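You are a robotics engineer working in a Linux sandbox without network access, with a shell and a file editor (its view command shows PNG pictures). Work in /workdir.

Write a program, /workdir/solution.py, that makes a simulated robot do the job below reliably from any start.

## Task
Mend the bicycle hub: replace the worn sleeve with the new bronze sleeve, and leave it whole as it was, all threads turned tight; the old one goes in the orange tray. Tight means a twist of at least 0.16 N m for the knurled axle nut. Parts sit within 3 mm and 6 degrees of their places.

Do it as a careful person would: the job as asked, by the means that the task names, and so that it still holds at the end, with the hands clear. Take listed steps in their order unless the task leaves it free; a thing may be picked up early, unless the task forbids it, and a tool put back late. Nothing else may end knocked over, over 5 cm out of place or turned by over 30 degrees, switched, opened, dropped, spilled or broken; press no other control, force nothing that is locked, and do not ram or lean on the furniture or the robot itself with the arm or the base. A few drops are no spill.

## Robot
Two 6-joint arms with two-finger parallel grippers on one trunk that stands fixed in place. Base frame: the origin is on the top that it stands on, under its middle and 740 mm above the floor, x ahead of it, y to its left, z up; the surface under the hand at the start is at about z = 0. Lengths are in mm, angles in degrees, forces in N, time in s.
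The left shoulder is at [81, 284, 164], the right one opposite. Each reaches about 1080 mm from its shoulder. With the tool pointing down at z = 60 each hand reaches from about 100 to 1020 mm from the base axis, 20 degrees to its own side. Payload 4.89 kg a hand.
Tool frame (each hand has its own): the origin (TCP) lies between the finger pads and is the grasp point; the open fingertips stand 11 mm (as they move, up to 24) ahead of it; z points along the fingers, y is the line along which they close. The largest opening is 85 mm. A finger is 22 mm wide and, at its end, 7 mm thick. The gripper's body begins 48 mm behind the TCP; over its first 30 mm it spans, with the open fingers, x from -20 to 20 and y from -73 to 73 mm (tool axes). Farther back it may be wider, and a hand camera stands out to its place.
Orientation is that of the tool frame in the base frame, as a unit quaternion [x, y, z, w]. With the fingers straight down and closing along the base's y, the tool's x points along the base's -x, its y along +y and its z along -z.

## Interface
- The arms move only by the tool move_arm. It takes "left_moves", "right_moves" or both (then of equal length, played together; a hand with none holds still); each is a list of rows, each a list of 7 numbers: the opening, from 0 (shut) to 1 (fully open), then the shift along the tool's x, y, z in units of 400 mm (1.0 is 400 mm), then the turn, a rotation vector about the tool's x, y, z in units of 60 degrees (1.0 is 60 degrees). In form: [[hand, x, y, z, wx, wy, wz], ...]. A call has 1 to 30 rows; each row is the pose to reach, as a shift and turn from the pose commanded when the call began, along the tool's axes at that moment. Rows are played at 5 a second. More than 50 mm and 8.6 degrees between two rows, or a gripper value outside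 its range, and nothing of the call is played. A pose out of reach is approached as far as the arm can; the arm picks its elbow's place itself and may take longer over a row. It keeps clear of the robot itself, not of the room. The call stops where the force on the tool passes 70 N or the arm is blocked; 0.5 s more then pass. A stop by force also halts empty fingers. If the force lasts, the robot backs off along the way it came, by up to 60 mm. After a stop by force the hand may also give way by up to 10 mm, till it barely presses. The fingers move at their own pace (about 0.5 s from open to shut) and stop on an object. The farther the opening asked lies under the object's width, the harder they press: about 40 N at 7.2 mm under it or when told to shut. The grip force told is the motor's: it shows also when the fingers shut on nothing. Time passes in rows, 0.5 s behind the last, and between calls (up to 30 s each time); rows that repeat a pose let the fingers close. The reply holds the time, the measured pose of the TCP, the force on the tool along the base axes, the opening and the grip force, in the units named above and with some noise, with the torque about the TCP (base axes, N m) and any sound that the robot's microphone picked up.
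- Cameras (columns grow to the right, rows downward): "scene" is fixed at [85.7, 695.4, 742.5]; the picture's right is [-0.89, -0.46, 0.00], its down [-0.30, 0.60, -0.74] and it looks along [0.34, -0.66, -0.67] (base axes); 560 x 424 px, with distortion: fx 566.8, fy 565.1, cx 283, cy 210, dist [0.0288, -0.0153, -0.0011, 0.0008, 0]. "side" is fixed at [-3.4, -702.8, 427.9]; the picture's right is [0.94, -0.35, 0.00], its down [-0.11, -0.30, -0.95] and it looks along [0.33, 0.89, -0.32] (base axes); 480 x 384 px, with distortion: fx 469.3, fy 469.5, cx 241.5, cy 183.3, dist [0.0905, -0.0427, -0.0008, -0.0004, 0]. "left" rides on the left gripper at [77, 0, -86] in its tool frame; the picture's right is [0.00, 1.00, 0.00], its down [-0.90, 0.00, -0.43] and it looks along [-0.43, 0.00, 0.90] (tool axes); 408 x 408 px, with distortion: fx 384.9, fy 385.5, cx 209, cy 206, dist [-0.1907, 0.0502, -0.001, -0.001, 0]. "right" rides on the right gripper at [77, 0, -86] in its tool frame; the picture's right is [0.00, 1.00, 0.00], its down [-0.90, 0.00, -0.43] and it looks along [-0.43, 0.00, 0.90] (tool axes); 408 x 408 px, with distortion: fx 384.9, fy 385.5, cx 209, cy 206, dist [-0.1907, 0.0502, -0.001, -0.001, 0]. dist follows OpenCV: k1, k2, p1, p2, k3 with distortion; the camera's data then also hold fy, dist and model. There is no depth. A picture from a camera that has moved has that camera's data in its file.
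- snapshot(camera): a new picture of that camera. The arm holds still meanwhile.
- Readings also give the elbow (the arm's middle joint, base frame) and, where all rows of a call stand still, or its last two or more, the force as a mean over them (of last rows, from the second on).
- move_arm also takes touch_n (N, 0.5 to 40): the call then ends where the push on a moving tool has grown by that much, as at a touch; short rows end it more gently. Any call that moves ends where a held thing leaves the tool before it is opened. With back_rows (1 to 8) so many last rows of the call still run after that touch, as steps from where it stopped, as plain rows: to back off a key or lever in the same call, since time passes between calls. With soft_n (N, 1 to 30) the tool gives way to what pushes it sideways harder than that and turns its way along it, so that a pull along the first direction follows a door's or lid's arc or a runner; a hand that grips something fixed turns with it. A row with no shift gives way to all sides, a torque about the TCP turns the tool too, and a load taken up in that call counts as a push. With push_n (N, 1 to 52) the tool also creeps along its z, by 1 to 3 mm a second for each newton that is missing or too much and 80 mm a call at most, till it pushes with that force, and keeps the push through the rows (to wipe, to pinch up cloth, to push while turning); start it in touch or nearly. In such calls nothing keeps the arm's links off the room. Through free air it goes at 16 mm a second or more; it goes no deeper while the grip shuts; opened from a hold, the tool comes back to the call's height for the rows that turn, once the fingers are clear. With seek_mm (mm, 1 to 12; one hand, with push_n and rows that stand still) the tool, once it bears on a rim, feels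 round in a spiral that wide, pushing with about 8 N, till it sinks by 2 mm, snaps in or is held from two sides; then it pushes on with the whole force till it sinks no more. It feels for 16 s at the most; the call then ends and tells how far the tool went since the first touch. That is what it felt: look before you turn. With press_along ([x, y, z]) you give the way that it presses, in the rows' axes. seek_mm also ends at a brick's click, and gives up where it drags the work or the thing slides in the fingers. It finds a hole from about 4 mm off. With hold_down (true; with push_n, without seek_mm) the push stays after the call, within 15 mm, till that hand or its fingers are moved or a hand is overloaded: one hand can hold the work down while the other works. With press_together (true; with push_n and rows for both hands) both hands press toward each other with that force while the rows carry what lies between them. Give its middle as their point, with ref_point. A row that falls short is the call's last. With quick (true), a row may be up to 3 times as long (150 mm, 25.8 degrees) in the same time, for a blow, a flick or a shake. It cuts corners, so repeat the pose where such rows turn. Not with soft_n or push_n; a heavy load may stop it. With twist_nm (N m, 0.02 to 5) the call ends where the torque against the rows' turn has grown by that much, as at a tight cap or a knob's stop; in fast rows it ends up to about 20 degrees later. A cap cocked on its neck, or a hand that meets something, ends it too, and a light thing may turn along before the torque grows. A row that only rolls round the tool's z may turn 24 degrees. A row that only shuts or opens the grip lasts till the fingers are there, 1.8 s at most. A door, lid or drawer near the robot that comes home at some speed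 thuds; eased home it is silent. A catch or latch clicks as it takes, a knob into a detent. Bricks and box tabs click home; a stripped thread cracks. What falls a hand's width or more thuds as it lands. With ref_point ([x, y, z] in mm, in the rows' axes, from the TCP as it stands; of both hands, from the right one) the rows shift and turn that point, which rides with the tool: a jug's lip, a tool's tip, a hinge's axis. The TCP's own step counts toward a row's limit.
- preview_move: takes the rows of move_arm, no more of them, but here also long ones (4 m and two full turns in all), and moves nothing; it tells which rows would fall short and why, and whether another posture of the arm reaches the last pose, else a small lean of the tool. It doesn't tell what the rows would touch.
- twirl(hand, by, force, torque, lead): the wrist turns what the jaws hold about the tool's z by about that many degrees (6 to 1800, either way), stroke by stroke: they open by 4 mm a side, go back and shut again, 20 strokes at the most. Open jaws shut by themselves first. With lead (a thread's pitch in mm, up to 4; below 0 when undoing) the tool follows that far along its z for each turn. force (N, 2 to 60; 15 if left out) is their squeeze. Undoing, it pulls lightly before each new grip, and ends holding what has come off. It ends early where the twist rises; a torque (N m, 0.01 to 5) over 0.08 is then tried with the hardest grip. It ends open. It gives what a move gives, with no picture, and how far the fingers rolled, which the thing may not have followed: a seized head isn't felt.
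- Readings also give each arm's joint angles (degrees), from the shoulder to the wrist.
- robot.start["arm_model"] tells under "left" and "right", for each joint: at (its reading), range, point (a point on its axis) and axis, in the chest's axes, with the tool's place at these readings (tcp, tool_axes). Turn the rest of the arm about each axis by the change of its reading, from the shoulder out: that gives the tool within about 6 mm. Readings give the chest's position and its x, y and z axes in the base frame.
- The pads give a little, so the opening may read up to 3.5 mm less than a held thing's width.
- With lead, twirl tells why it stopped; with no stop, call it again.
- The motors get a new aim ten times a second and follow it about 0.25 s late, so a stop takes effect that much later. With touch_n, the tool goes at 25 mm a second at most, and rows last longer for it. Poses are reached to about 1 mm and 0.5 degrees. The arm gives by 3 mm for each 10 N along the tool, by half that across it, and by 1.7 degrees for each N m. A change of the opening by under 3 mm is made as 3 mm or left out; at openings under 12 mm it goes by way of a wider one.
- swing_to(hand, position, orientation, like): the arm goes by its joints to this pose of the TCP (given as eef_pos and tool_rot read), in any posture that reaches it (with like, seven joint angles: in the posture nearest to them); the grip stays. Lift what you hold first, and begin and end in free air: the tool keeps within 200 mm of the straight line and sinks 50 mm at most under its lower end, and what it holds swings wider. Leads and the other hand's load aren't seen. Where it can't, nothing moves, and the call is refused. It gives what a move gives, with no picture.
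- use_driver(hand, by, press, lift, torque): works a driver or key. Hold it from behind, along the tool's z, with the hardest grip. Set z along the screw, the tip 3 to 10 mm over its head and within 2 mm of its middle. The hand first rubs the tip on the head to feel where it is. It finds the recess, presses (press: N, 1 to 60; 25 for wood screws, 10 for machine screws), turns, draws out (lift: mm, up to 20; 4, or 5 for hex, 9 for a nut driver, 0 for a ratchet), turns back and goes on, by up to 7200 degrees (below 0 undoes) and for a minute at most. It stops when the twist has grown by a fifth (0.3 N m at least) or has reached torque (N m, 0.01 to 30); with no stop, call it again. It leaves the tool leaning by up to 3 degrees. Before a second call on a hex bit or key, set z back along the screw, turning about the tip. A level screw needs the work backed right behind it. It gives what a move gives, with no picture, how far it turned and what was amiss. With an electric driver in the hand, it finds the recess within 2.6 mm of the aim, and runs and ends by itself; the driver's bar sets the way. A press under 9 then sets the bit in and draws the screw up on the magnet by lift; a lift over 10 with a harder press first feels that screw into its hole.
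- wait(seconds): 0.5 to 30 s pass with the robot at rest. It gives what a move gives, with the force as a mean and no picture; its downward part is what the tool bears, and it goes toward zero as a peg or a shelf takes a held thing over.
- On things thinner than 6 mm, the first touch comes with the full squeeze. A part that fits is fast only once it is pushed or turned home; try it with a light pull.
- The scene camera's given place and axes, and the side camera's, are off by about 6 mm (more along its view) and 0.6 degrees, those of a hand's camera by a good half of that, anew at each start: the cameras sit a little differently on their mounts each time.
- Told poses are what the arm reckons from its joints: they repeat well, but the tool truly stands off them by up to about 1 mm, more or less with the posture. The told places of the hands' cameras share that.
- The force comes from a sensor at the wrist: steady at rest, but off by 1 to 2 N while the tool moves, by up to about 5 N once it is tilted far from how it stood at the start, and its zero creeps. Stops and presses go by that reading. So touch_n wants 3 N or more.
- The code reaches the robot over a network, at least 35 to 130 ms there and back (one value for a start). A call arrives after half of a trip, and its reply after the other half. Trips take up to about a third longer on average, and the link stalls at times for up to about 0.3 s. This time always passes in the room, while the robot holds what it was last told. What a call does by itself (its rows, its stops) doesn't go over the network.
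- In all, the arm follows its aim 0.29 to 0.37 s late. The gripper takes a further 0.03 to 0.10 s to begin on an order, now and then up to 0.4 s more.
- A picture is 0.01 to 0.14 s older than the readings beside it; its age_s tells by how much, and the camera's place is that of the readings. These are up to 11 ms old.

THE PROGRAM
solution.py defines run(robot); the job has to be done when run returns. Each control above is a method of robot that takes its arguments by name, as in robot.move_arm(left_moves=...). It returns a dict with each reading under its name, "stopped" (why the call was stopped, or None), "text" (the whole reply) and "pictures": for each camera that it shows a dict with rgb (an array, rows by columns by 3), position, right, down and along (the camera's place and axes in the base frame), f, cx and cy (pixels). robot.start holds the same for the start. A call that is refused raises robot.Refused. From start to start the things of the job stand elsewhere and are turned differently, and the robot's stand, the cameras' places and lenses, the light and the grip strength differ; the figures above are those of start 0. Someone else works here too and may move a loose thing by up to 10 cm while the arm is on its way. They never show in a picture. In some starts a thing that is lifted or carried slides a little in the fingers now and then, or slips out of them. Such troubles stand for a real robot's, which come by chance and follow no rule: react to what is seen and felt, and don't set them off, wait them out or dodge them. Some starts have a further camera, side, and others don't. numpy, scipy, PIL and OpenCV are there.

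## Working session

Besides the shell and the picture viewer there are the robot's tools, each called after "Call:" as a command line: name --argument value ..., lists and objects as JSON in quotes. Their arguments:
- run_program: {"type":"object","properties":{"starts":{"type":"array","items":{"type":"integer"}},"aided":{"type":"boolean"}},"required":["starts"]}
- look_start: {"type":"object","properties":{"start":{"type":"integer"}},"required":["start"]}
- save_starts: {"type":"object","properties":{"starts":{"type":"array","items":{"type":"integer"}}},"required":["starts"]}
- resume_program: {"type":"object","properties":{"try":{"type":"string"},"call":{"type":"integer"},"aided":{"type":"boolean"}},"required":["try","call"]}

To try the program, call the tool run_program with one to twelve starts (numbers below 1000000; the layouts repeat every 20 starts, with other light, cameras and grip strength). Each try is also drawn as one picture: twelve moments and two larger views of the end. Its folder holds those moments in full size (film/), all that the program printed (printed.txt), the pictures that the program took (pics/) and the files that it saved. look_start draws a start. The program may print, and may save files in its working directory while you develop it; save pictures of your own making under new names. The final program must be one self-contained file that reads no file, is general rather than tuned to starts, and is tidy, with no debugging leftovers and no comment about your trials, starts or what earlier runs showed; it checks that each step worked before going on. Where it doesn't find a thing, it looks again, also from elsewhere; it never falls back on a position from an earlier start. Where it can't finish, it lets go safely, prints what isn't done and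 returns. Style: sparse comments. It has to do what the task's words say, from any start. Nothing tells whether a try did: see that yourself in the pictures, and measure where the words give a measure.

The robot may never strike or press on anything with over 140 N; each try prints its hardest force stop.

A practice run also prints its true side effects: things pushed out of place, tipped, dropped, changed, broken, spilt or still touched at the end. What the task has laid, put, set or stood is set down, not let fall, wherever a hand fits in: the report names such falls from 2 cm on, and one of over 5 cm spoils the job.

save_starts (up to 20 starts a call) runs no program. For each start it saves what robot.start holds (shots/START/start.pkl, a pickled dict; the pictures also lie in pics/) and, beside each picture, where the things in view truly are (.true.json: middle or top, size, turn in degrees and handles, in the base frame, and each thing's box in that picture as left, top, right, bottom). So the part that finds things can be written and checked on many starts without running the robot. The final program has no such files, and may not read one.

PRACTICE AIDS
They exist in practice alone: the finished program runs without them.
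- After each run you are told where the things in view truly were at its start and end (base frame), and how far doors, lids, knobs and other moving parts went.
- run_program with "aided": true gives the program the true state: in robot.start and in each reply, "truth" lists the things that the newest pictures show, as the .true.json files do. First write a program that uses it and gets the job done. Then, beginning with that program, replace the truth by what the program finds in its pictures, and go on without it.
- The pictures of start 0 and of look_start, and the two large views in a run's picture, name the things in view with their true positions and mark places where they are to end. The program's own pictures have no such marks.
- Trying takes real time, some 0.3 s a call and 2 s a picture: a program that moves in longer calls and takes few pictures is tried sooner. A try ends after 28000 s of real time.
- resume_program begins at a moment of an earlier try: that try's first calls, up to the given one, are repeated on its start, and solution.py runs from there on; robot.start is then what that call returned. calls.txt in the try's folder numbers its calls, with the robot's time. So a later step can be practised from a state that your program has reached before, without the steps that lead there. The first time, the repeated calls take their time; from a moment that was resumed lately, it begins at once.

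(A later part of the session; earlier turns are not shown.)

```bash
cd /workdir && sed -n 420,800p solution.py
```

```text
                edge = np.maximum(edge.max(axis=2), 0)
                edge = edge / (cv2.dilate(edge, np.ones((3, 3))) + EDGE_FLOOR)
                layers.append(np.int8(np.rint(cv2.dilate(edge, disc(slack)) * 170 - 55) * self.valid))
            self.maps[slack] = np.array(layers)
        return self.maps[slack]

    def edges(self, shape, centre, axis, spacing):
        """The shape's visible edge points (from its centre), their normals in the picture, their lengths."""
        axes = frame(axis)
        points, tangents = shape.outline((self.eye - centre) @ axes, spacing)
        points = points @ axes.T
        along = self.project(centre + points + tangents @ axes.T * 0.5) - self.project(centre + points)
        length = norm(along, axis=1) + 1e-6
        return points, along[:, ::-1] * [1, -1] / length[:, None], length * 2 * spacing / self.scale(centre)

    def match(self, points, normals, reach):
        """The strongest edge across each point within reach pixels: its place and a weight."""
        pixels = self.project(points)
        steps = np.arange(-reach - 0.5, reach + 0.75, 0.25)
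        u, v = np.float32(np.moveaxis(pixels[:, None] + normals[:, None] * steps[:, None], -1, 0))
        gx, gy = (cv2.remap(g, u, v, cv2.INTER_CUBIC) for g in (self.gx, self.gy))
        nx, ny = normals.T[:, :, None, None]
        edge = norm(gx * nx + gy * ny, axis=2) - 0.5 * norm(gy * nx - gx * ny, axis=2)
        peak = (edge[:, 1:-1] >= edge[:, :-2]) & (edge[:, 1:-1] >= edge[:, 2:])
        edge = np.maximum(edge[:, 1:-1], 0) * peak
        edge = edge / (edge + 3 * EDGE_FLOOR) * np.exp(-0.5 * (steps[1:-1] / reach) ** 2)
        return pixels + normals * steps[1:-1][edge.argmax(axis=1), None], edge.max(axis=1) * self.shows(points)


def finger_boxes(width, holding):
    """Corners of boxes that cover what the fingers hide, in tool axes."""
    tip, inner = fingertip(width), max(width / 2 - (0 if holding else 2), 0)
    boxes = [(12, inner, inner + 10, tip - 40, tip + 1.5), (12, inner + 5, inner + 18, tip - 45, tip - 4),
             (17, min(inner, 24), inner + 30, -55, tip - 38)]
    return [np.array([(x, side * y, z) for x in (half, 6 if holding else -half) for y in (near, far)
                      for z in (back, front)]) for half, near, far, back, front in boxes for side in (1, -1)]


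def fingertip(width):
    return 24 - 57 + np.sqrt(57 ** 2 - (max(width - 12, 0) / 2) ** 2)


def scores(shape, views, centres, axis, slack):
    """Length (mm) of the shape's edges that the views confirm, less those they deny, for each centre."""
    middle, total = centres.mean(axis=0), np.zeros(len(centres))
    for view in views:
        pixels = int(round(slack * view.scale(middle)))
        points, normals, length = view.edges(shape, middle, axis, max(1.5, 2 * slack))
        layer = np.round(np.arctan2(normals[:, 1], normals[:, 0]) / np.pi * View.BINS).astype(int) % View.BINS
        local = np.float32((centres - view.eye) @ view.axes).T[:, :, None] + np.float32(points @ view.axes).T[:, None]
        zoom = view.f / np.maximum(local[2], 5)
        u, v = (np.clip(local[k] * zoom + np.float32(view.centre[k] + 0.5), 0, view.size[k] - 1).astype(np.int32)
                for k in (0, 1))
        total += view.evidence(pixels)[layer, v, u] @ np.float32(length / 100)
    return total / len(views)


def align(shape, views, place, spread, reaches=(3, 2, 1.5)):
    """Fit the parameters of place(x) -> (centre, axis, camera error or None) to the edges in the views."""
    x = np.zeros(len(spread))
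    for reach in reaches:
        centre, axis, error = place(x)
        pairs = []
        for view in views:
            if error is not None:
                view.correct(error)
            points, normals, length = view.edges(shape, centre, axis, 1.5)
            if len(points):
                pixels, weight = view.match(centre + points, normals, reach)
                pairs.append((view, points, pixels, normals * (weight * np.sqrt(length / 1.5))[:, None]))

        def misfit(y, first=axis):
            centre, axis, error = place(y)
            spin = turn(swing(first, axis))
            return np.concatenate([y / spread] + [
                ((view.project(centre + spin.apply(points), None if error is None else view.pose(error))
                  - pixels) * normals).sum(axis=1) for view, points, pixels, normals in pairs])

        x = least_squares(misfit, x, x_scale=spread, loss='soft_l1', f_scale=0.4, max_nfev=12).x
    return x


Sighting = namedtuple('Sighting', 'score quality centre axis')
NOTHING = Sighting(0, 0, np.zeros(3), Z)


def sighting(shape, views, centre, axis):
    """quality is the score's share of the edge length; edges that are out of sight count for nothing."""
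    score = scores(shape, views, centre[None], axis, 0.3)[0]
    length = np.mean([view.edges(shape, centre, axis, 1.5)[2].sum() for view in views])
    return Sighting(score, score / length, centre, axis)


def best_places(shape, views, centres, axis, slack, tile=80.0):
    """The best of the centres in each tile of space."""
    tiles = np.unique(np.floor((centres - centres.min(axis=0)) / tile), axis=0, return_inverse=True)[1].ravel()
    for k in range(tiles.max() + 1):
        group = centres[tiles == k]
        score = scores(shape, views, group, axis, slack)
        yield Sighting(score.max(), 0, group[score.argmax()], axis)


def strongest(found):
    return max(found, key=lambda seen: seen.score, default=NOTHING)


def leaders(found, count, apart=6.0, turned=25.0):
    kept = []
    for one in sorted(found, key=lambda s: -s.score):
        if all(norm(one.centre - s.centre) > apart or angle_between(one.axis, s.axis) > turned for s in kept):
            kept.append(one)
        if len(kept) == count:
            break
    return kept


def polish(shape, views, centre, axis, reach, resting):
    """Fit a pose closely. A resting part keeps its height and its tilt."""
    around = np.array([reach, reach, 0 if resting else reach])
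    if resting:
        axes = [axis] if abs(axis[2]) > 0.99 else [turn(Z * a).apply(axis) for a in (-6, 0, 6)]
    else:
        axes = [axis] + [frame(axis) @ unit(Z + heading(a) * 0.16) for a in range(0, 360, 60)]
    centres = lattice(centre - around, centre + around, 1.0 if resting else 1.5)
    _, _, centre, axis = strongest(s for a in axes for s in best_places(shape, views, centres, a, 0.7))
    if resting:
        def place(x):
            return centre + at(x, 0), turn(Z * x[2]).apply(axis), None
        x = align(shape, views, place, np.array([2.0, 2, 5]))
    else:
        def place(x):
            return centre + x[:3], frame(axis) @ turn(at(x[3:], 0)).apply(Z), None
        x = align(shape, views, place, np.array([3.0, 3, 3, 8, 8]), (4, 3, 2, 1.5))
    return sighting(shape, views, *place(x)[:2])


def fit_hub(views, guess):
    """The foot of the hub's axis and the camera's mounting error that together explain the views."""
    middle, ends = guess + Z * STACK_MIDDLE, np.outer([-50, 50], Z)
    places = lattice(middle - [22, 22, 0], middle + [22, 22, 0], 1.0)
    found = max(([strongest(best_places(STACK, [view], places + Z * lift, Z, 0.7)) for view in views]
                 for lift in range(-21, 22, 3)), key=lambda level: sum(seen.score for seen in level))
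    pixels = [view.project(seen.centre + ends) for view, seen in zip(views, found)]
    spread = np.array([10, 10, 3, 3, 6, 0.35, 0.35, 0.35])

    def misfit(x):
        misses = [view.project(middle + at(x, 0) + ends, view.pose(x[2:])) for view in views] - np.array(pixels)
        return np.append(x / spread, misses)

    rough = least_squares(misfit, np.zeros(8), loss='soft_l1').x
    fit = rough + align(STACK, views, lambda x: (middle + at(rough + x, 0), Z, (rough + x)[2:]), spread)
    return guess + at(fit, 0), fit[2:]


def resting_axes(part, step):
    axes = [Z] if part.two_way else [Z, -Z]
    if part.shape.radius < 2 * part.shape.height * 0.8 or part.two_way:
        axes += [heading(a) for a in range(0, 180 if part.two_way else 360, step)]
    return axes


def any_axes(part):
    k = np.arange(110) + 0.5
    z, a = 1 - k / 55, np.radians(137.5 * k)
    axes = np.c_[np.sqrt(1 - z * z) * np.cos(a), np.sqrt(1 - z * z) * np.sin(a), z]
    return axes[z > 0] if part.two_way else axes


def misfit_area(shape, views, seen):
    """Bare ground inside a sighting's silhouette and stray pixels just outside it, as a share of the silhouette."""
    wrong = area = 0
    for view in views:
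        inside, border, around = (view.cover(shape.solids(seen.centre, seen.axis, grown)) for grown in (0, 1.5, 6))
        wrong += (inside & view.bare).sum() + (around & ~border & view.stray).sum()
        area += (inside & (view.valid > 0)).sum()
    return wrong / max(area, 1)


def occupied(views, points):
    return ~np.any([view.lookup(view.empty, points) for view in views], axis=0)


def has_colour(part, views, seen):
    """Views along the axis are left out, because an end face may glare."""
    views = [view for view in views if 18 < angle_between(view.eye - seen.centre, seen.axis) < 162]
    if part.hues is None or not views:
        return True
    points = part.shape.placed(seen.centre, seen.axis, 0.8)
    hue, saturation, _ = np.concatenate([view.lookup(view.hsv, points[view.shows(points)]) for view in views]).T
    hue = hue[saturation > 0.36]
    return len(hue) > 0.3 * len(saturation) and part.hues[0] < np.median(hue) < part.hues[1]


Box = namedtuple('Box', 'centre yaw half')
TRUNK = [Box(np.array([-27, 0, 53]), 0, (100, 42, 53)), Box(np.array([-70, 0, 425]), 0, (90, 20, 325))]


def box_distance(points, box):
    beyond = np.abs((points - box.centre) @ turn(Z * box.yaw).as_matrix()) - box.half
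    return norm(np.maximum(beyond, 0), axis=-1) + np.minimum(beyond.max(axis=-1), 0)


def box_corners(box, grown=0.0):
    return box.centre + turn(Z * box.yaw).apply(lattice(-np.ones(3), np.ones(3), 2) * np.add(box.half, grown))


def rectangle(points):
    """Centre, heading of the short side, and (short, long) size of the rectangle round some points."""
    centre, size, yaw = cv2.minAreaRect(np.float32(points[:, :2]))
    return at(centre, 0), yaw + 90 * (size[0] > size[1]), np.sort(size)


class Bench:
    """What stands on the table, as far as it has been seen."""
    CELL = 4.0
    CELLS = np.stack(np.meshgrid(np.arange(-200, 900, CELL), np.arange(-700, 900, CELL), [0.0], indexing='ij'),
                     axis=-1)[:, :, 0]

    def __init__(self, parts, bases):
        self.parts, self.bases = parts, bases
        self.seen = np.zeros(self.CELLS.shape[:2], bool)
        self.green = self.seen.copy()
        self.hub = self.tray = self.leaflet = None
        self.holder, self.avoided = [], []

    def note_table(self, view):
        shown = view.shows(self.CELLS) & (norm(self.CELLS - view.eye, axis=-1) < 1.5 * view.eye[2])
        self.seen |= shown
        self.green |= shown & is_green(view.lookup(view.hsv, self.CELLS))

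    def cell_values(self, image, points):
        index = np.round((points[:, :2] - self.CELLS[0, 0, :2]) / self.CELL).astype(int)
        return image[tuple(np.clip(index, 0, np.subtract(image.shape, 1)).T)]

    def on_table(self, points):
        solid = cv2.morphologyEx(np.uint8(self.green), cv2.MORPH_OPEN, np.ones((9, 9)))
        inside = cv2.fillConvexPoly(np.zeros_like(solid), cv2.convexHull(cv2.findNonZero(solid)), 1)
        return self.cell_values(cv2.erode(inside, disc(12 / self.CELL)), points) > 0

    def hub_guesses(self, views):
        found = []
        for view in views:
            red = np.uint8(view.shows(self.CELLS) & is_red(view.lookup(view.hsv, self.CELLS)))
            red = cv2.blur(np.float32(red), (25, 25)) > 0.1
            centres = self.CELLS[red & view.shows(self.CELLS + Z * 155)] + Z * STACK_MIDDLE
            if len(centres):
                found += [polish(STACK, [view], s.centre, Z, 4, True)
                          for s in leaders(best_places(STACK, [view], centres, Z, 2.0, 50), 2)]
        return [at(s.centre, 0) for s in leaders(found, 3, apart=30) if s.quality > 0.2]

    def note_holder(self, views):
        cells = lattice(self.hub + [-100, -100, 10], self.hub + [100, 100, 10], 2)
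        red = sum(view.shows(cells) & is_red(view.lookup(view.hsv, cells)) for view in views) > 1
        green = sum(view.shows(cells) & is_green(view.lookup(view.hsv, cells)) for view in views) > 0
        plate = cells[red & ~green & (norm(cells - self.hub, axis=1) < 82)]
        yaw = (rectangle(plate)[1] + 90) % 180 - 90 if len(plate) > 200 else 0.0
        pieces = [((0, 0, 0), (45, 64, 10)), ((0, 0, 21), (22, 24, 11)), ((45, 0, 38), (25, 9, 5))]
        pieces += [((x, y, 13), (7, 7, 3)) for x in (-33, 33) for y in (-52, 52)]
        self.holder = [Box(self.hub + turn(Z * yaw).apply(centre), yaw, half) for centre, half in pieces]

    def note_tray(self, views, tolerance=30):
        """Update the tray's place from the view that shows it best; False if none shows it whole."""
        found = []
        for view in views:
            orange = np.uint8(is_orange(view.hsv) & (view.valid > 0))
            for outline in outlines(orange):
                middle = view.on_plane(outline[:, 0].mean(axis=0), 28)
                scale = view.scale(middle)
                if cv2.contourArea(outline) < 6000 * scale ** 2:
                    continue
                blob = cv2.drawContours(np.zeros_like(orange), [outline], -1, 1, -1)
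                pixels = cv2.findNonZero(cv2.morphologyEx(blob, cv2.MORPH_OPEN, disc(22 * scale)))
                if pixels is not None:
                    centre, yaw, size = rectangle(view.on_plane(pixels[:, 0], 28))
                    miss = np.abs(size - [110, 130]).sum() + angle_between(view.eye - centre, Z) / 4
                    found.append((miss, Box(centre + Z * 15, yaw, (57, 67, 15))))
        miss, tray = min(found, key=lambda item: item[0], default=(np.inf, None))
        if miss < tolerance:
            self.tray = tray
        return miss < tolerance

    def note_leaflet(self):
        """Fit the line of the leaflet's foot to the near edge of what hides the table beyond the hub."""
        self.leaflet = None
        hidden = self.seen & ~self.green & (self.distance(self.CELLS + Z * 2) > 10)
        hidden = cv2.morphologyEx(np.uint8(hidden), cv2.MORPH_OPEN, np.ones((3, 21))) > 0
        front = np.zeros_like(hidden)
        front[2:] = hidden[2:] & ~hidden[1:-1] & self.green[:-2]
        ahead = self.CELLS - self.hub
        front &= (ahead[..., 0] > 50) & (np.abs(ahead[..., 1]) < 430)
        points = self.CELLS[front & (front.cumsum(axis=0) == 1)]
        lines = []
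        for yaw in np.arange(-40, 40.1, 1.0):
            depths = points @ heading(yaw)
            lines += [((np.abs(depths - d) < 4).sum(), yaw, d) for d in np.unique(np.round(depths / 2) * 2)]
        if not lines:
            return False
        _, yaw, depth = max(lines)
        along = np.sort(points[np.abs(points @ heading(yaw) - depth) < 5] @ heading(yaw + 90))
        along = max(np.split(along, np.nonzero(np.diff(along) > 120)[0] + 1), key=len)
        low, high = min(along[0], along[-1] - 425), max(along[-1], along[0] + 425)
        foot = heading(yaw) * (depth - 10) + heading(yaw + 90) * (low + high) / 2
        self.leaflet = Box(foot + heading(yaw) * 100 + Z * 135, yaw, (100, (high - low) / 2 + 4, 135))
        return along[-1] - along[0] > 300

    def in_tray(self, point):
        return box_distance(at(point, 15), self.tray) < -12 and point[2] < 35

    def floor(self, points):
        """Height of the flat surface under each point."""
        flat = points * [1, 1, 0]
        height = 10.0 * (box_distance(flat + Z * 5, self.holder[0]) < 0)
        return height + 4.0 * (box_distance(flat + Z * 15, self.tray) < -4)

    def on_axle(self, part):
        return part.centre is not None and norm((part.centre - self.hub)[:2]) < 5 and part.tilt < 10

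    def loose_distance(self, points, skip=()):
        return np.min([np.full(points.shape[:-1], np.inf)] + [
            part.shape.distance(points, part.centre, part.axis)
            for part in self.parts if part.centre is not None and part not in skip], axis=0)

    def hub_distance(self, points):
        """Distance from the holder and from what sits on it."""
        skip = [part for part in self.parts if not self.on_axle(part)]
        gaps = [box_distance(points, box) for box in self.holder] + [self.loose_distance(points, skip)]
        return np.min(gaps + [HOLDER_POST.distance(points, self.hub + Z * POST_MIDDLE, Z)], axis=0)

    def leaflet_distance(self, points):
        """Distance from the leaning leaflet, and from the wall behind the farthest thing seen on the table."""
        if self.leaflet is None:
            return np.full(points.shape[:-1], np.inf)
        depth = (points - self.leaflet.centre) @ heading(self.leaflet.yaw) + self.leaflet.half[0]
        wall = max(self.CELLS[self.green.any(axis=1), 0, 0].max(), self.leaflet.centre[0] + 130)
        leaflet = np.maximum(box_distance(points, self.leaflet), 0.45 * points[..., 2] - 0.89 * depth)
        return np.minimum(leaflet, wall - points[..., 0])

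    def distance(self, points, skip=()):
        """Distance of points from everything but the table top and the parts to skip."""
        gaps = [self.loose_distance(points, skip), self.leaflet_distance(points)]
        gaps += [box_distance(points, box) for box in TRUNK + self.holder + self.avoided]
        gaps += [ARM_BASE.distance(points, at(base, ARM_BASE.height / 2), Z) for base in self.bases]
        if self.hub is not None:
            gaps.append(HOLDER_POST.distance(points, self.hub + Z * POST_MIDDLE, Z))
        if self.tray is not None:
            hollow = Box(self.tray.centre + Z * 89, self.tray.yaw, (45, 55, 100))
            gaps.append(np.maximum(box_distance(points, self.tray), -box_distance(points, hollow)))
        return np.min(gaps, axis=0)

    def sort_pixels(self, view, sought, trusted):
        """Mark in the view what is bare table, plate or tray, and what no fixture or trusted part explains."""
        solids = [box_corners(box, 3) for box in TRUNK + self.holder[2:]]
        solids += HOLDER_POST.solids(self.hub + Z * POST_MIDDLE, Z, 2)
        for base in self.bases:
            solids += ARM_BASE.solids(at(base, ARM_BASE.height / 2), Z)
        for part in trusted:
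            solids += part.shape.solids(part.centre, part.axis, 2)
        if self.leaflet:
            corners = box_corners(self.leaflet)
            solids.append(corners + np.outer(corners[:, 2] * 0.45, heading(self.leaflet.yaw)))
        unexplained = (view.valid > 0) & ~view.cover(solids)
        painted = view.cover(box_corners(box, 6) for box in self.holder + [self.tray]) & is_red(view.hsv, 30)
        if sought.hues and sought.hues[0] < 20:
            unexplained &= ~painted
        scale, bare = view.f / view.eye[2], painted | ~view.foreign
        stray = cv2.morphologyEx(np.uint8(unexplained & ~bare), cv2.MORPH_OPEN, disc(2 * scale))
        view.stray = cv2.drawContours(stray, outlines(stray), -1, 1, -1) > 0
        view.bare = unexplained & bare & ~view.stray
        view.empty = cv2.erode(np.uint8(view.bare), disc(9 * scale)) > 0

    def strays(self, view, smallest, largest):
        """Where the unexplained things of about these lengths stand on the table."""
        for outline in outlines(view.stray):
            middle, _, size = rectangle(view.on_plane(outline[:, 0], 15))
            if size[0] > 7 and smallest < size[1] < largest and self.on_table(middle[None])[0]:
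                yield at(middle, 15)

    def free_spots(self, part):
        """Places on the table to set a part down, the best first."""
        spots = lattice((90, self.hub[1] - 360, 0), self.hub + [320, 360, 0], 16)
        bare = cv2.distanceTransform(np.uint8(cv2.morphologyEx(np.uint8(self.green), cv2.MORPH_CLOSE,
```

```bash
cd /workdir && sed -n 800,1200p solution.py
```

```text
        bare = cv2.distanceTransform(np.uint8(cv2.morphologyEx(np.uint8(self.green), cv2.MORPH_CLOSE,
                                                               np.ones((15, 15)))), cv2.DIST_L2, 5) * self.CELL
        room = np.minimum(self.distance(spots + Z * 5, [part]), self.cell_values(bare, spots)) - part.shape.radius
        room = np.minimum(room, norm(spots - self.bases[0], axis=1) - 235)
        room = np.minimum(room, box_distance(spots, TRUNK[0]) - 70)
        order = np.argsort(norm(spots - self.hub, axis=1) - 7 * np.minimum(room, 50))
        chosen = []
        for spot in spots[order][room[order] > 15]:
            if all(norm(spot - other) > 45 for other in chosen):
                chosen.append(spot)
        return chosen[:12]


@lru_cache
def hand_model(width):
    """Spheres (x, y, z, radius) that stand for the gripper and its camera, in tool axes."""
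    tip, y = fingertip(width), width / 2
    finger = np.concatenate([lattice((-11, y, tip - 37), (11, y, tip), 3.2),
                             lattice((-11, y + 7, tip - 37), (11, y + 7, tip), 8),
                             lattice((-9, y + 15, tip - 30), (9, y + 15, tip - 6), 9)])
    spheres = [np.insert(finger, 3, 0, axis=1)]
    for share in np.linspace(0, 1, 4):
        outer = (1 - share) * (y + 17) + share * 64
        z = (1 - share) * (tip - 38) - share * 58
        spheres.append(np.insert(lattice((-11, y * (1 - share) + 14, z), (11, outer, z), 12), 3, 9, axis=1))
    spheres.append(np.insert(lattice((-10, 0, -74), (10, 62, -60), 16), 3, 12, axis=1))
    spheres = np.concatenate(spheres)
    body = [(0, 0, -100, 44), (0, 0, -130, 44), (-42, 0, -105, 24), (50, 0, -105, 16), (83, 0, -99, 27),
            (0, 0, -170, 46), (0, 0, -205, 50)]
    return np.concatenate([spheres, spheres * [1, -1, 1, 1], body])


Hold = namedtuple('Hold', 'part width offset axis angle')
NADIR = 25.6
STAND_OFF = 45.0
REST = np.array([280.0, 260.0, 400.0]), DOWN
SURVEY = [(290, 260), (450, 100), (290, -10), (250, -230)]
OUTSKIRTS = [(330, 560), (560, 400), (540, -260), (60, 170), (40, -170), (100, 700), (330, -440)]


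def stances(hold):
    """Ways to put a held part on the table, the best first: (cost, tool pitch, TCP height, tilt of the part)."""
    shape, found = hold.part.shape, []
    tilts = [(0, 0), (7, 0.1), (14, 0.25), (180, 4)]
    tilts += [(50, 1), (60, 1.1), (70, 1.3)] if shape.radius > 1.5 * shape.height else [(90, 2)]
    hand = hand_model(round(hold.width))
    for tilt, cost in tilts:
        pitch = hold.angle - np.copysign(tilt, hold.angle)
        rot = DOWN * turn(Y * pitch)
        if abs(pitch) < 61:
            resting = shape.rest_height(rot.apply(hold.axis)) - rot.apply(hold.offset)[2]
            fall = max((hand[:, 3] - rot.apply(hand[:, :3])[:, 2]).max() + 0.5 - resting, 0)
            if fall < 4:
                found.append((cost + fall / 10 + abs(pitch) / 200, pitch, resting + fall, tilt))
    return sorted(found)


@lru_cache
def holds(part):
    """Ways to hold a part, each with a cost: along its axis, across it at an angle, or by its end faces."""
    found = [(0.0, Hold(part, part.width, Z * part.above, -Z, 0))]
    middle, half, width = part.waist
    for angle in np.outer([15, 25, 35, 45, 55, 65, 90, 115, 125, 135, 145, 155, 180], [1, -1]).ravel():
        axis = turn(-Y * angle).apply(-Z)
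        for along in (0, -6.5, 6.5) if half > 15 else (0,):
            for depth, aside in [(d, a) for d in (12, 8, 5, 3) for a in (0, 3, -3, 6, -6, 8, -8)]:
                offset = X * aside + Z * (fingertip(width) - depth) - axis * (middle + along)
                hold = Hold(part, width, offset, axis, angle)
                skin = part.shape.placed(offset, axis)
                on_pad = (np.abs(skin[:, 0]) < 13) & (skin[:, 2] < fingertip(width) + 2)
                if (np.abs(skin[on_pad, 1]) > width / 2 + 1.5).any() or skin[:, 2].min() < -40:
                    continue
                ways = stances(hold)
                if ways:
                    found.append((1 + ways[0][0] + 2 / depth + abs(aside) / 25, hold))
    width = part.shape.height
    for depth in (6, 0, -5):
        hold = Hold(part, width, Z * (fingertip(width) - depth), Y, 90)
        found += [(6 - depth / 10, hold)] if stances(hold) else []
    return found


class Mechanic:
    def __init__(self, robot):
        self.robot = robot
        self.arm, self.idle_arm = Arm(robot, 'left'), Arm(robot, 'right')
        self.parts = make_parts()
        self.bench = Bench(self.parts, [self.arm.base, self.idle_arm.base])
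        self.camera_error = np.zeros(6)
        self.held = None
        self.gauge_bias = np.zeros(3)
        self.last_seen = {}
        self.put_down_yaw = {}
        self.inspections = 0

    # Moving

    def gaps(self, poses, width, skip=(), in_transit=False):
        """Free space round the hand at each pose; negative where it would meet something."""
        spheres = hand_model(round(width))
        if in_transit and self.held:
            load = self.held.part.shape.placed(self.held.offset, self.held.axis)
            spheres = np.concatenate([spheres, np.insert(load, 3, 0, axis=1)])
        points = np.array([[*(pos + rot.apply(spheres[:, :3])), *self.arm.wrist_joints(pos, rot)[0]]
                           for pos, rot in poses])
        radii = np.append(spheres[:, 3], [62] * 5)
        gaps = self.bench.distance(points, skip)
        if in_transit and self.bench.hub is not None:
            column = np.maximum(norm((points - self.bench.hub)[..., :2], axis=-1) - 25, points[..., 2] - AXLE_TOP - 4)
            gaps = np.minimum(gaps, np.minimum(column, points[..., 2] - 10))
        return np.where(points[..., 2] < radii, -1, gaps - radii).min(axis=1)

    def move(self, action):
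        """Run a move, watching what the hand holds. False if it met something on the way."""
        for _ in range(3):
            arrived = action()
            if self.held and abs(self.arm.width - self.held.width) > 5:
                part = self.held.part
                self.last_seen[part], self.held = self.arm.tcp, None
                raise Slipped(f'the {part.name} slipped out of the fingers')
            if arrived or any(word in (self.arm.stopped or '') for word in ('force', 'blocked')):
                return arrived
        return False

    def line(self, pos, step=25.0, **options):
        if not self.move(lambda: self.arm.line(pos, step, **options)):
            raise Blocked('the hand was stopped on its way')

    def touches(self, pos, step, force):
        return not self.move(lambda: self.arm.line(pos, step, touch_n=force))

    def reaches(self, poses):
        return self.arm.reaches([REST, poses[0]], poses[1:])

    def route(self, pos, rot, width):
        """Poses from above the hand to above a pose, each as high as the things below it demand."""
        arm = self.arm
        way = [(arm.pos, arm.rot)] + arm.arc((arm.pos, arm.rot), (pos, rot), 20)
        if self.held:
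            heights = np.full(len(way), 80 + max(self.held.offset[2] + self.held.part.shape.height / 2, 25))
        else:
            heights = np.maximum([p[2] for p, _ in way], np.clip(max(arm.pos[2], pos[2]), 120, 320))
        while True:
            gaps = self.gaps([(at(p, z), r) for (p, r), z in zip(way, heights)], width, in_transit=True)
            tight = (gaps < 11) & (heights < 360)
            if not tight.any():
                break
            heights = heights + 7 * tight
        heights = maximum_filter1d(heights, 3)
        heights[[0, -1]] = np.maximum(heights[[0, -1]], [arm.pos[2], pos[2]])
        poses = [(at(way[0][0], heights[0]), arm.rot)]
        for (p, r), z in zip(way[1:], heights[1:]):
            count = int(norm(at(p, z) - poses[-1][0]) / 30) + 1
            poses += [(point, r) for point in np.linspace(poses[-1][0], at(p, z), count + 1)[1:]]
        return poses

    def travel(self, pos, rot, opening=0):
        """Go up as far as the things in between demand, across, and gently down."""
        arm, width = self.arm, max(self.arm.width, opening)
        way = self.route(pos, rot, width)
        if self.gaps(way, width).min() < 0 or not arm.reaches([], way[::-4][::-1]):
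            self.withdraw()
            way = self.route(pos, rot, width)
            if self.gaps(way, width).min() < 0:
                raise Blocked('there is no free way for the hand')
        if way[0][0][2] > arm.pos[2] + 0.5:
            self.line(way[0][0], 20)
        arm.opening = opening or arm.opening
        self.sweep(lambda: self.route(pos, rot, width)[1:])
        if arm.pos[2] > max(pos[2], 210) + 0.5 and not self.held:
            self.line(at(pos, max(pos[2], 210)), 20)
        if arm.pos[2] > pos[2] + 0.5:
            self.line(pos, 10, touch_n=10)

    def sweep(self, poses):
        if not self.move(lambda: self.arm.follow(poses())):
            raise Blocked('the hand was stopped on its way')

    def withdraw(self):
        arm = self.arm
        self.move(lambda: arm.line(at(arm.pos, max(arm.pos[2], 360)), 20))
        self.sweep(lambda: arm.arc((arm.pos, arm.rot), REST, 30))

    def release(self):
        self.arm.jaws(self.held.width + 16)
        self.held = None
        self.line(self.arm.pos - self.arm.rot.apply(Z) * STAND_OFF, 10)

    def back_off(self):
        if not self.held and self.arm.width > 5:
            self.arm.jaws(self.arm.width + 10)
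        self.arm.line(at(self.arm.pos, np.clip(self.arm.pos[2] + 70, 215, 500)), 12)

    def park_idle_arm(self):
        arm = self.idle_arm
        arm.line(at(arm.pos, 430))
        if not arm.follow(arm.arc((arm.pos, arm.rot), (arm.base + [40, -495, 430], orient(-100)))):
            raise GiveUp('the right arm could not move aside')

    # Seeing

    def snap(self):
        arm = self.arm
        picture = self.robot.snapshot(camera=arm.side)['pictures'][arm.side]
        return View(picture, self.camera_error, arm.tool, arm.tcp, arm.width, self.held is not None)

    def look(self, target, distance, pitch=0.0, yaw=0.0, skip=()):
        """A view of the target from about this pitch and yaw of the tool; None if there is no free place."""
        options = sorted((abs(y) / 60 + abs(p - pitch) / 20, yaw + y, p)
                         for y in range(-165, 181, 15) for p in {pitch, 0.0, NADIR, -18.0, 40.0})
        refused = 0
        for _, y, p in options:
            rot = orient(y) * turn(Y * p)
            along = rot.apply(CAMERA_ALONG)
            pos = target - along * distance - rot.apply(CAMERA_AT)
            sight = target - np.outer(np.arange(30, distance - 40, 10), along)
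            if (self.arm.suits(pos, rot) and self.bench.distance(sight, skip).min() > 10
                    and self.gaps([(pos + Z * up, rot) for up in (0, 50, 100)], 85).min() > 15):
                if self.reaches([(pos + Z * 60, rot), (pos, rot)]):
                    try:
                        self.travel(pos, rot, 85)
                        return self.snap()
                    except Blocked:
                        self.back_off()
                        refused += 6
                refused += 1
                if refused > 15:
                    break
        return None

    def overviews(self, places, distance=560.0, yaw=0.0):
        for place in places:
            view = self.look(at(place, 0), distance, NADIR, yaw, self.parts)
            if view:
                yield view

    def calibrate(self, guess):
        """Look at the hub from all round to learn both its axis and how the camera sits on the hand."""
        views = []
        for *offset, yaw in [(40, -60, 290, 0), (-30, 60, 290, 0), (0, 0, 200, 90), (0, 0, 200, -170),
                             (0, 0, 200, -90), (0, 0, 200, 0)]:
            if self.reaches([(guess + offset, orient(yaw))]):
                self.travel(guess + offset, orient(yaw))
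                views.append(self.snap())
        if len(views) < 4:
            return []
        hub, error = fit_hub(views, guess)
        for view in views:
            view.correct(error)
        if sighting(STACK, views, hub + Z * STACK_MIDDLE, Z).quality < 0.4:
            return []
        self.bench.hub, self.camera_error = hub, error
        return views

    def survey(self):
        bench = self.bench
        self.line(at(self.arm.pos, 450))
        views, close = [], []
        for places, yaw in ((SURVEY, 0), (SURVEY + OUTSKIRTS[:3], -60)):
            views += self.overviews(places, yaw=yaw)
            for guess in [] if close else bench.hub_guesses(views):
                close = close or self.calibrate(guess)
            if close:
                for view in views:
                    view.correct(self.camera_error)
                    bench.note_table(view)
                bench.note_holder(views + close)
                if bench.note_tray(views) & bench.note_leaflet():
                    break
        if not close or bench.tray is None:
            raise GiveUp('the tray was not found' if close else 'the hub was not found')
        for part in self.parts[:-1]:
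            part.centre = at(bench.hub, part.home)
        self.last_seen[self.parts[-1]] = bench.hub
        self.locate(self.parts[-1], views)

    def find_tray(self):
        """Find where the tray stands now, and give the view that showed it."""
        for k, place in enumerate([self.bench.tray.centre] * 2 + SURVEY):
            views = list(self.overviews([place], 560 if k else 420))
            if self.bench.note_tray(views):
                return views
        raise GiveUp('the tray was not found')

    def resting_poses(self, part, views, middle, reach, slack):
        """The likeliest ways in which the part stands or lies near middle, or sits on the axle."""
        bench, shape = self.bench, part.shape
        loose = [other for other in self.parts if not bench.on_axle(other)]
        places = lattice(at(middle, 0) - [reach, reach, 0], at(middle, 0) + [reach, reach, 0], 1.7 * slack)
        found = []
        for axis in resting_axes(part, 12):
            centres = places + np.outer(bench.floor(places) + shape.rest_height(axis), Z)
            centres = centres[occupied(views, centres) & (bench.distance(centres, loose) > 3)]
            if len(centres):
                found += best_places(shape, views, centres, axis, slack)
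        found = [polish(shape, views, s.centre, s.axis, 1.5 * slack, True) for s in leaders(found, 8)]
        if norm((middle - bench.hub)[:2]) < reach + 20:
            centres = bench.hub + np.outer(np.arange(part.home - 1, AXLE_TOP + shape.height / 2 + 3, 0.5), Z)
            seen = strongest(best_places(shape, views, centres, Z, 0.7, 25))
            found.append(polish(shape, views, seen.centre, Z, 1, True))
        return [seen for seen in found if self.plausible(part, views, seen)]

    def leaning_poses(self, part, views, middle, reach, slack):
        """The likeliest poses of any tilt near middle, propped on whatever is there."""
        shape = part.shape
        centres = lattice(middle - reach, middle + reach, 1.7 * slack)
        centres = centres[occupied(views, centres) & (centres[:, 2] > shape.rest_height(Z) * 0.7)]
        gap = np.minimum(self.bench.distance(centres), centres[:, 2])
        centres = centres[(gap > -6) & (gap < shape.radius + 6)]
        if not len(centres):
            return []
        found = [s for axis in any_axes(part) for s in best_places(shape, views, centres, axis, slack, 60)]
        found = [polish(shape, views, s.centre, s.axis, 3, False) for s in leaders(found, 14)]
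        propped = [self.bench.distance(shape.placed(s.centre, s.axis)).min() < 5 for s in found]
        return [seen if prop else seen._replace(score=seen.score / 2)
                for seen, prop in zip(found, propped) if self.plausible(part, views, seen)]

    def plausible(self, part, views, seen):
        """Whether a sighting has the part's colour and outline, and stands clear of the other things."""
        bench, points = self.bench, part.shape.placed(seen.centre, seen.axis)
        loose = [other for other in self.parts if not bench.on_axle(other)]
        return (seen.quality > part.sure / 2 and min(bench.hub_distance(points).min(), points[:, 2].min()) > -4.5
                and bench.distance(points, loose).min() > -18
                and has_colour(part, views, seen) and misfit_area(part.shape, views, seen) < 0.5)

    def sorted_views(self, part, views, thorough):
        """A thorough search does not count on the loose parts being where they were left."""
        trusted = [other for other in self.parts
                   if self.bench.on_axle(other) or other.centre is not None and not thorough]
        for view in filter(None, views):
            self.bench.sort_pixels(view, part, trusted)
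            yield view

    def candidates(self, part, views, thorough):
        """Unexplained things of about the part's size in views from afar, the nearest to its last place first."""
        size, found = np.hypot(2 * part.shape.radius, part.shape.height), []
        self.bench.note_tray(views, 18)
        for view in self.sorted_views(part, views, thorough):
            self.bench.note_table(view)
            found += self.bench.strays(view, size / 3, size + (70 if thorough else 25))
        return sorted(found, key=lambda place: norm(place - self.last_seen[part]))

    def guesses(self, part, views, thorough):
        """Places worth a closer look: near where the part was last, round the hub, then farther and farther."""
        hub, last, yaw = self.bench.hub, self.last_seen[part], -90 * thorough
        yield from self.candidates(part, views, thorough)
        if norm((last - hub)[:2]) < 12:
            yield at(hub, part.home)
        yield from self.candidates(part, list(self.overviews([last], 430, yaw)), thorough)
        if thorough or box_distance(at(last, 15), self.bench.tray) < 40:
            for view in self.sorted_views(part, self.overviews([self.bench.tray.centre], 380, yaw), thorough):
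                found = self.resting_poses(part, [view], self.bench.tray.centre, 55, 2.0)
                yield from (seen.centre for seen in leaders(found, 1))
        if thorough or norm((last - hub)[:2]) < 130:
            views = [self.look(hub + Z * 85, 330, yaw=y + yaw / 2, skip=self.parts) for y in (80, -40, -160)]
            views = list(self.sorted_views(part, views, thorough))
            if views:
                found = self.resting_poses(part, views, hub, 85, 2.0)
                found += self.leaning_poses(part, views, hub + Z * 95, np.array([85, 95, 90]), 2.0)
                yield from (seen.centre for seen in leaders(found, 3, apart=20, turned=180))
            yield from self.candidates(part, views, thorough)
        for view in self.overviews(sorted(SURVEY + OUTSKIRTS, key=lambda place: norm(place - last[:2])), yaw=yaw):
            yield from self.candidates(part, [view], thorough)

    def identify(self, part, views, place):
        """The part's pose near a place in close views, unless another loose part fits better there."""
        def merit(seen):
            return seen.score * seen.quality * (1 - misfit_area(part.shape, views, seen))

        best = max([NOTHING, *self.resting_poses(part, views, place, 30, 1.2)], key=merit)
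        if best.quality < max(0.45, part.sure + 0.2):
            leaning = max([NOTHING, *self.leaning_poses(part, views, place, np.array([20, 20, 18]), 1.5)], key=merit)
            if 0.85 * merit(leaning) > merit(best):
                same = len(leaders([leaning, best], 2, 4, 6)) == 1
                best = best._replace(score=leaning.score, quality=leaning.quality) if same else leaning
        for rival in self.parts:
            if best.quality and best.centre[2] < 50 and rival.shape is not part.shape and not self.bench.on_axle(rival):
                other = strongest(self.resting_poses(rival, views, best.centre, 8, 1.2))
                if other.score > best.score and other.quality > rival.sure:
                    return NOTHING
        return best

    def inspect(self, part, place, thorough):
        """Look closely from two sides, and from more if something is there; take the pose if it is this part."""
        self.inspections += 1
        distance = 165 + 1.2 * max(part.shape.height, 2 * part.shape.radius)
        around, views = lattice(place - 12, place + 12, 3), []
        for sides in (((0, -130), (0, -20)), ((NADIR, 0), (0, 105))):
            looks = [self.look(place, distance, pitch, yaw + 35 * (self.inspections % 3), self.parts)
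                     for pitch, yaw in sides]
            views += self.sorted_views(part, looks, thorough)
            views.sort(key=lambda view: -view.lookup(view.stray, around).mean())
            if not views:
                break
            best = self.identify(part, views[:2], place)
            inside = part.shape.placed(best.centre, best.axis, 0.7)
            unexplained = np.mean([view.lookup(view.stray, inside) for view in views[:2]])
            if best.quality > part.sure * (0.75 if unexplained > 0.2 else 1.05):
                part.centre, part.axis = best.centre, best.axis * (-1 if part.two_way and best.axis[2] < 0 else 1)
                return True
            if views[0].lookup(views[0].stray, around).mean() < 0.1:
```

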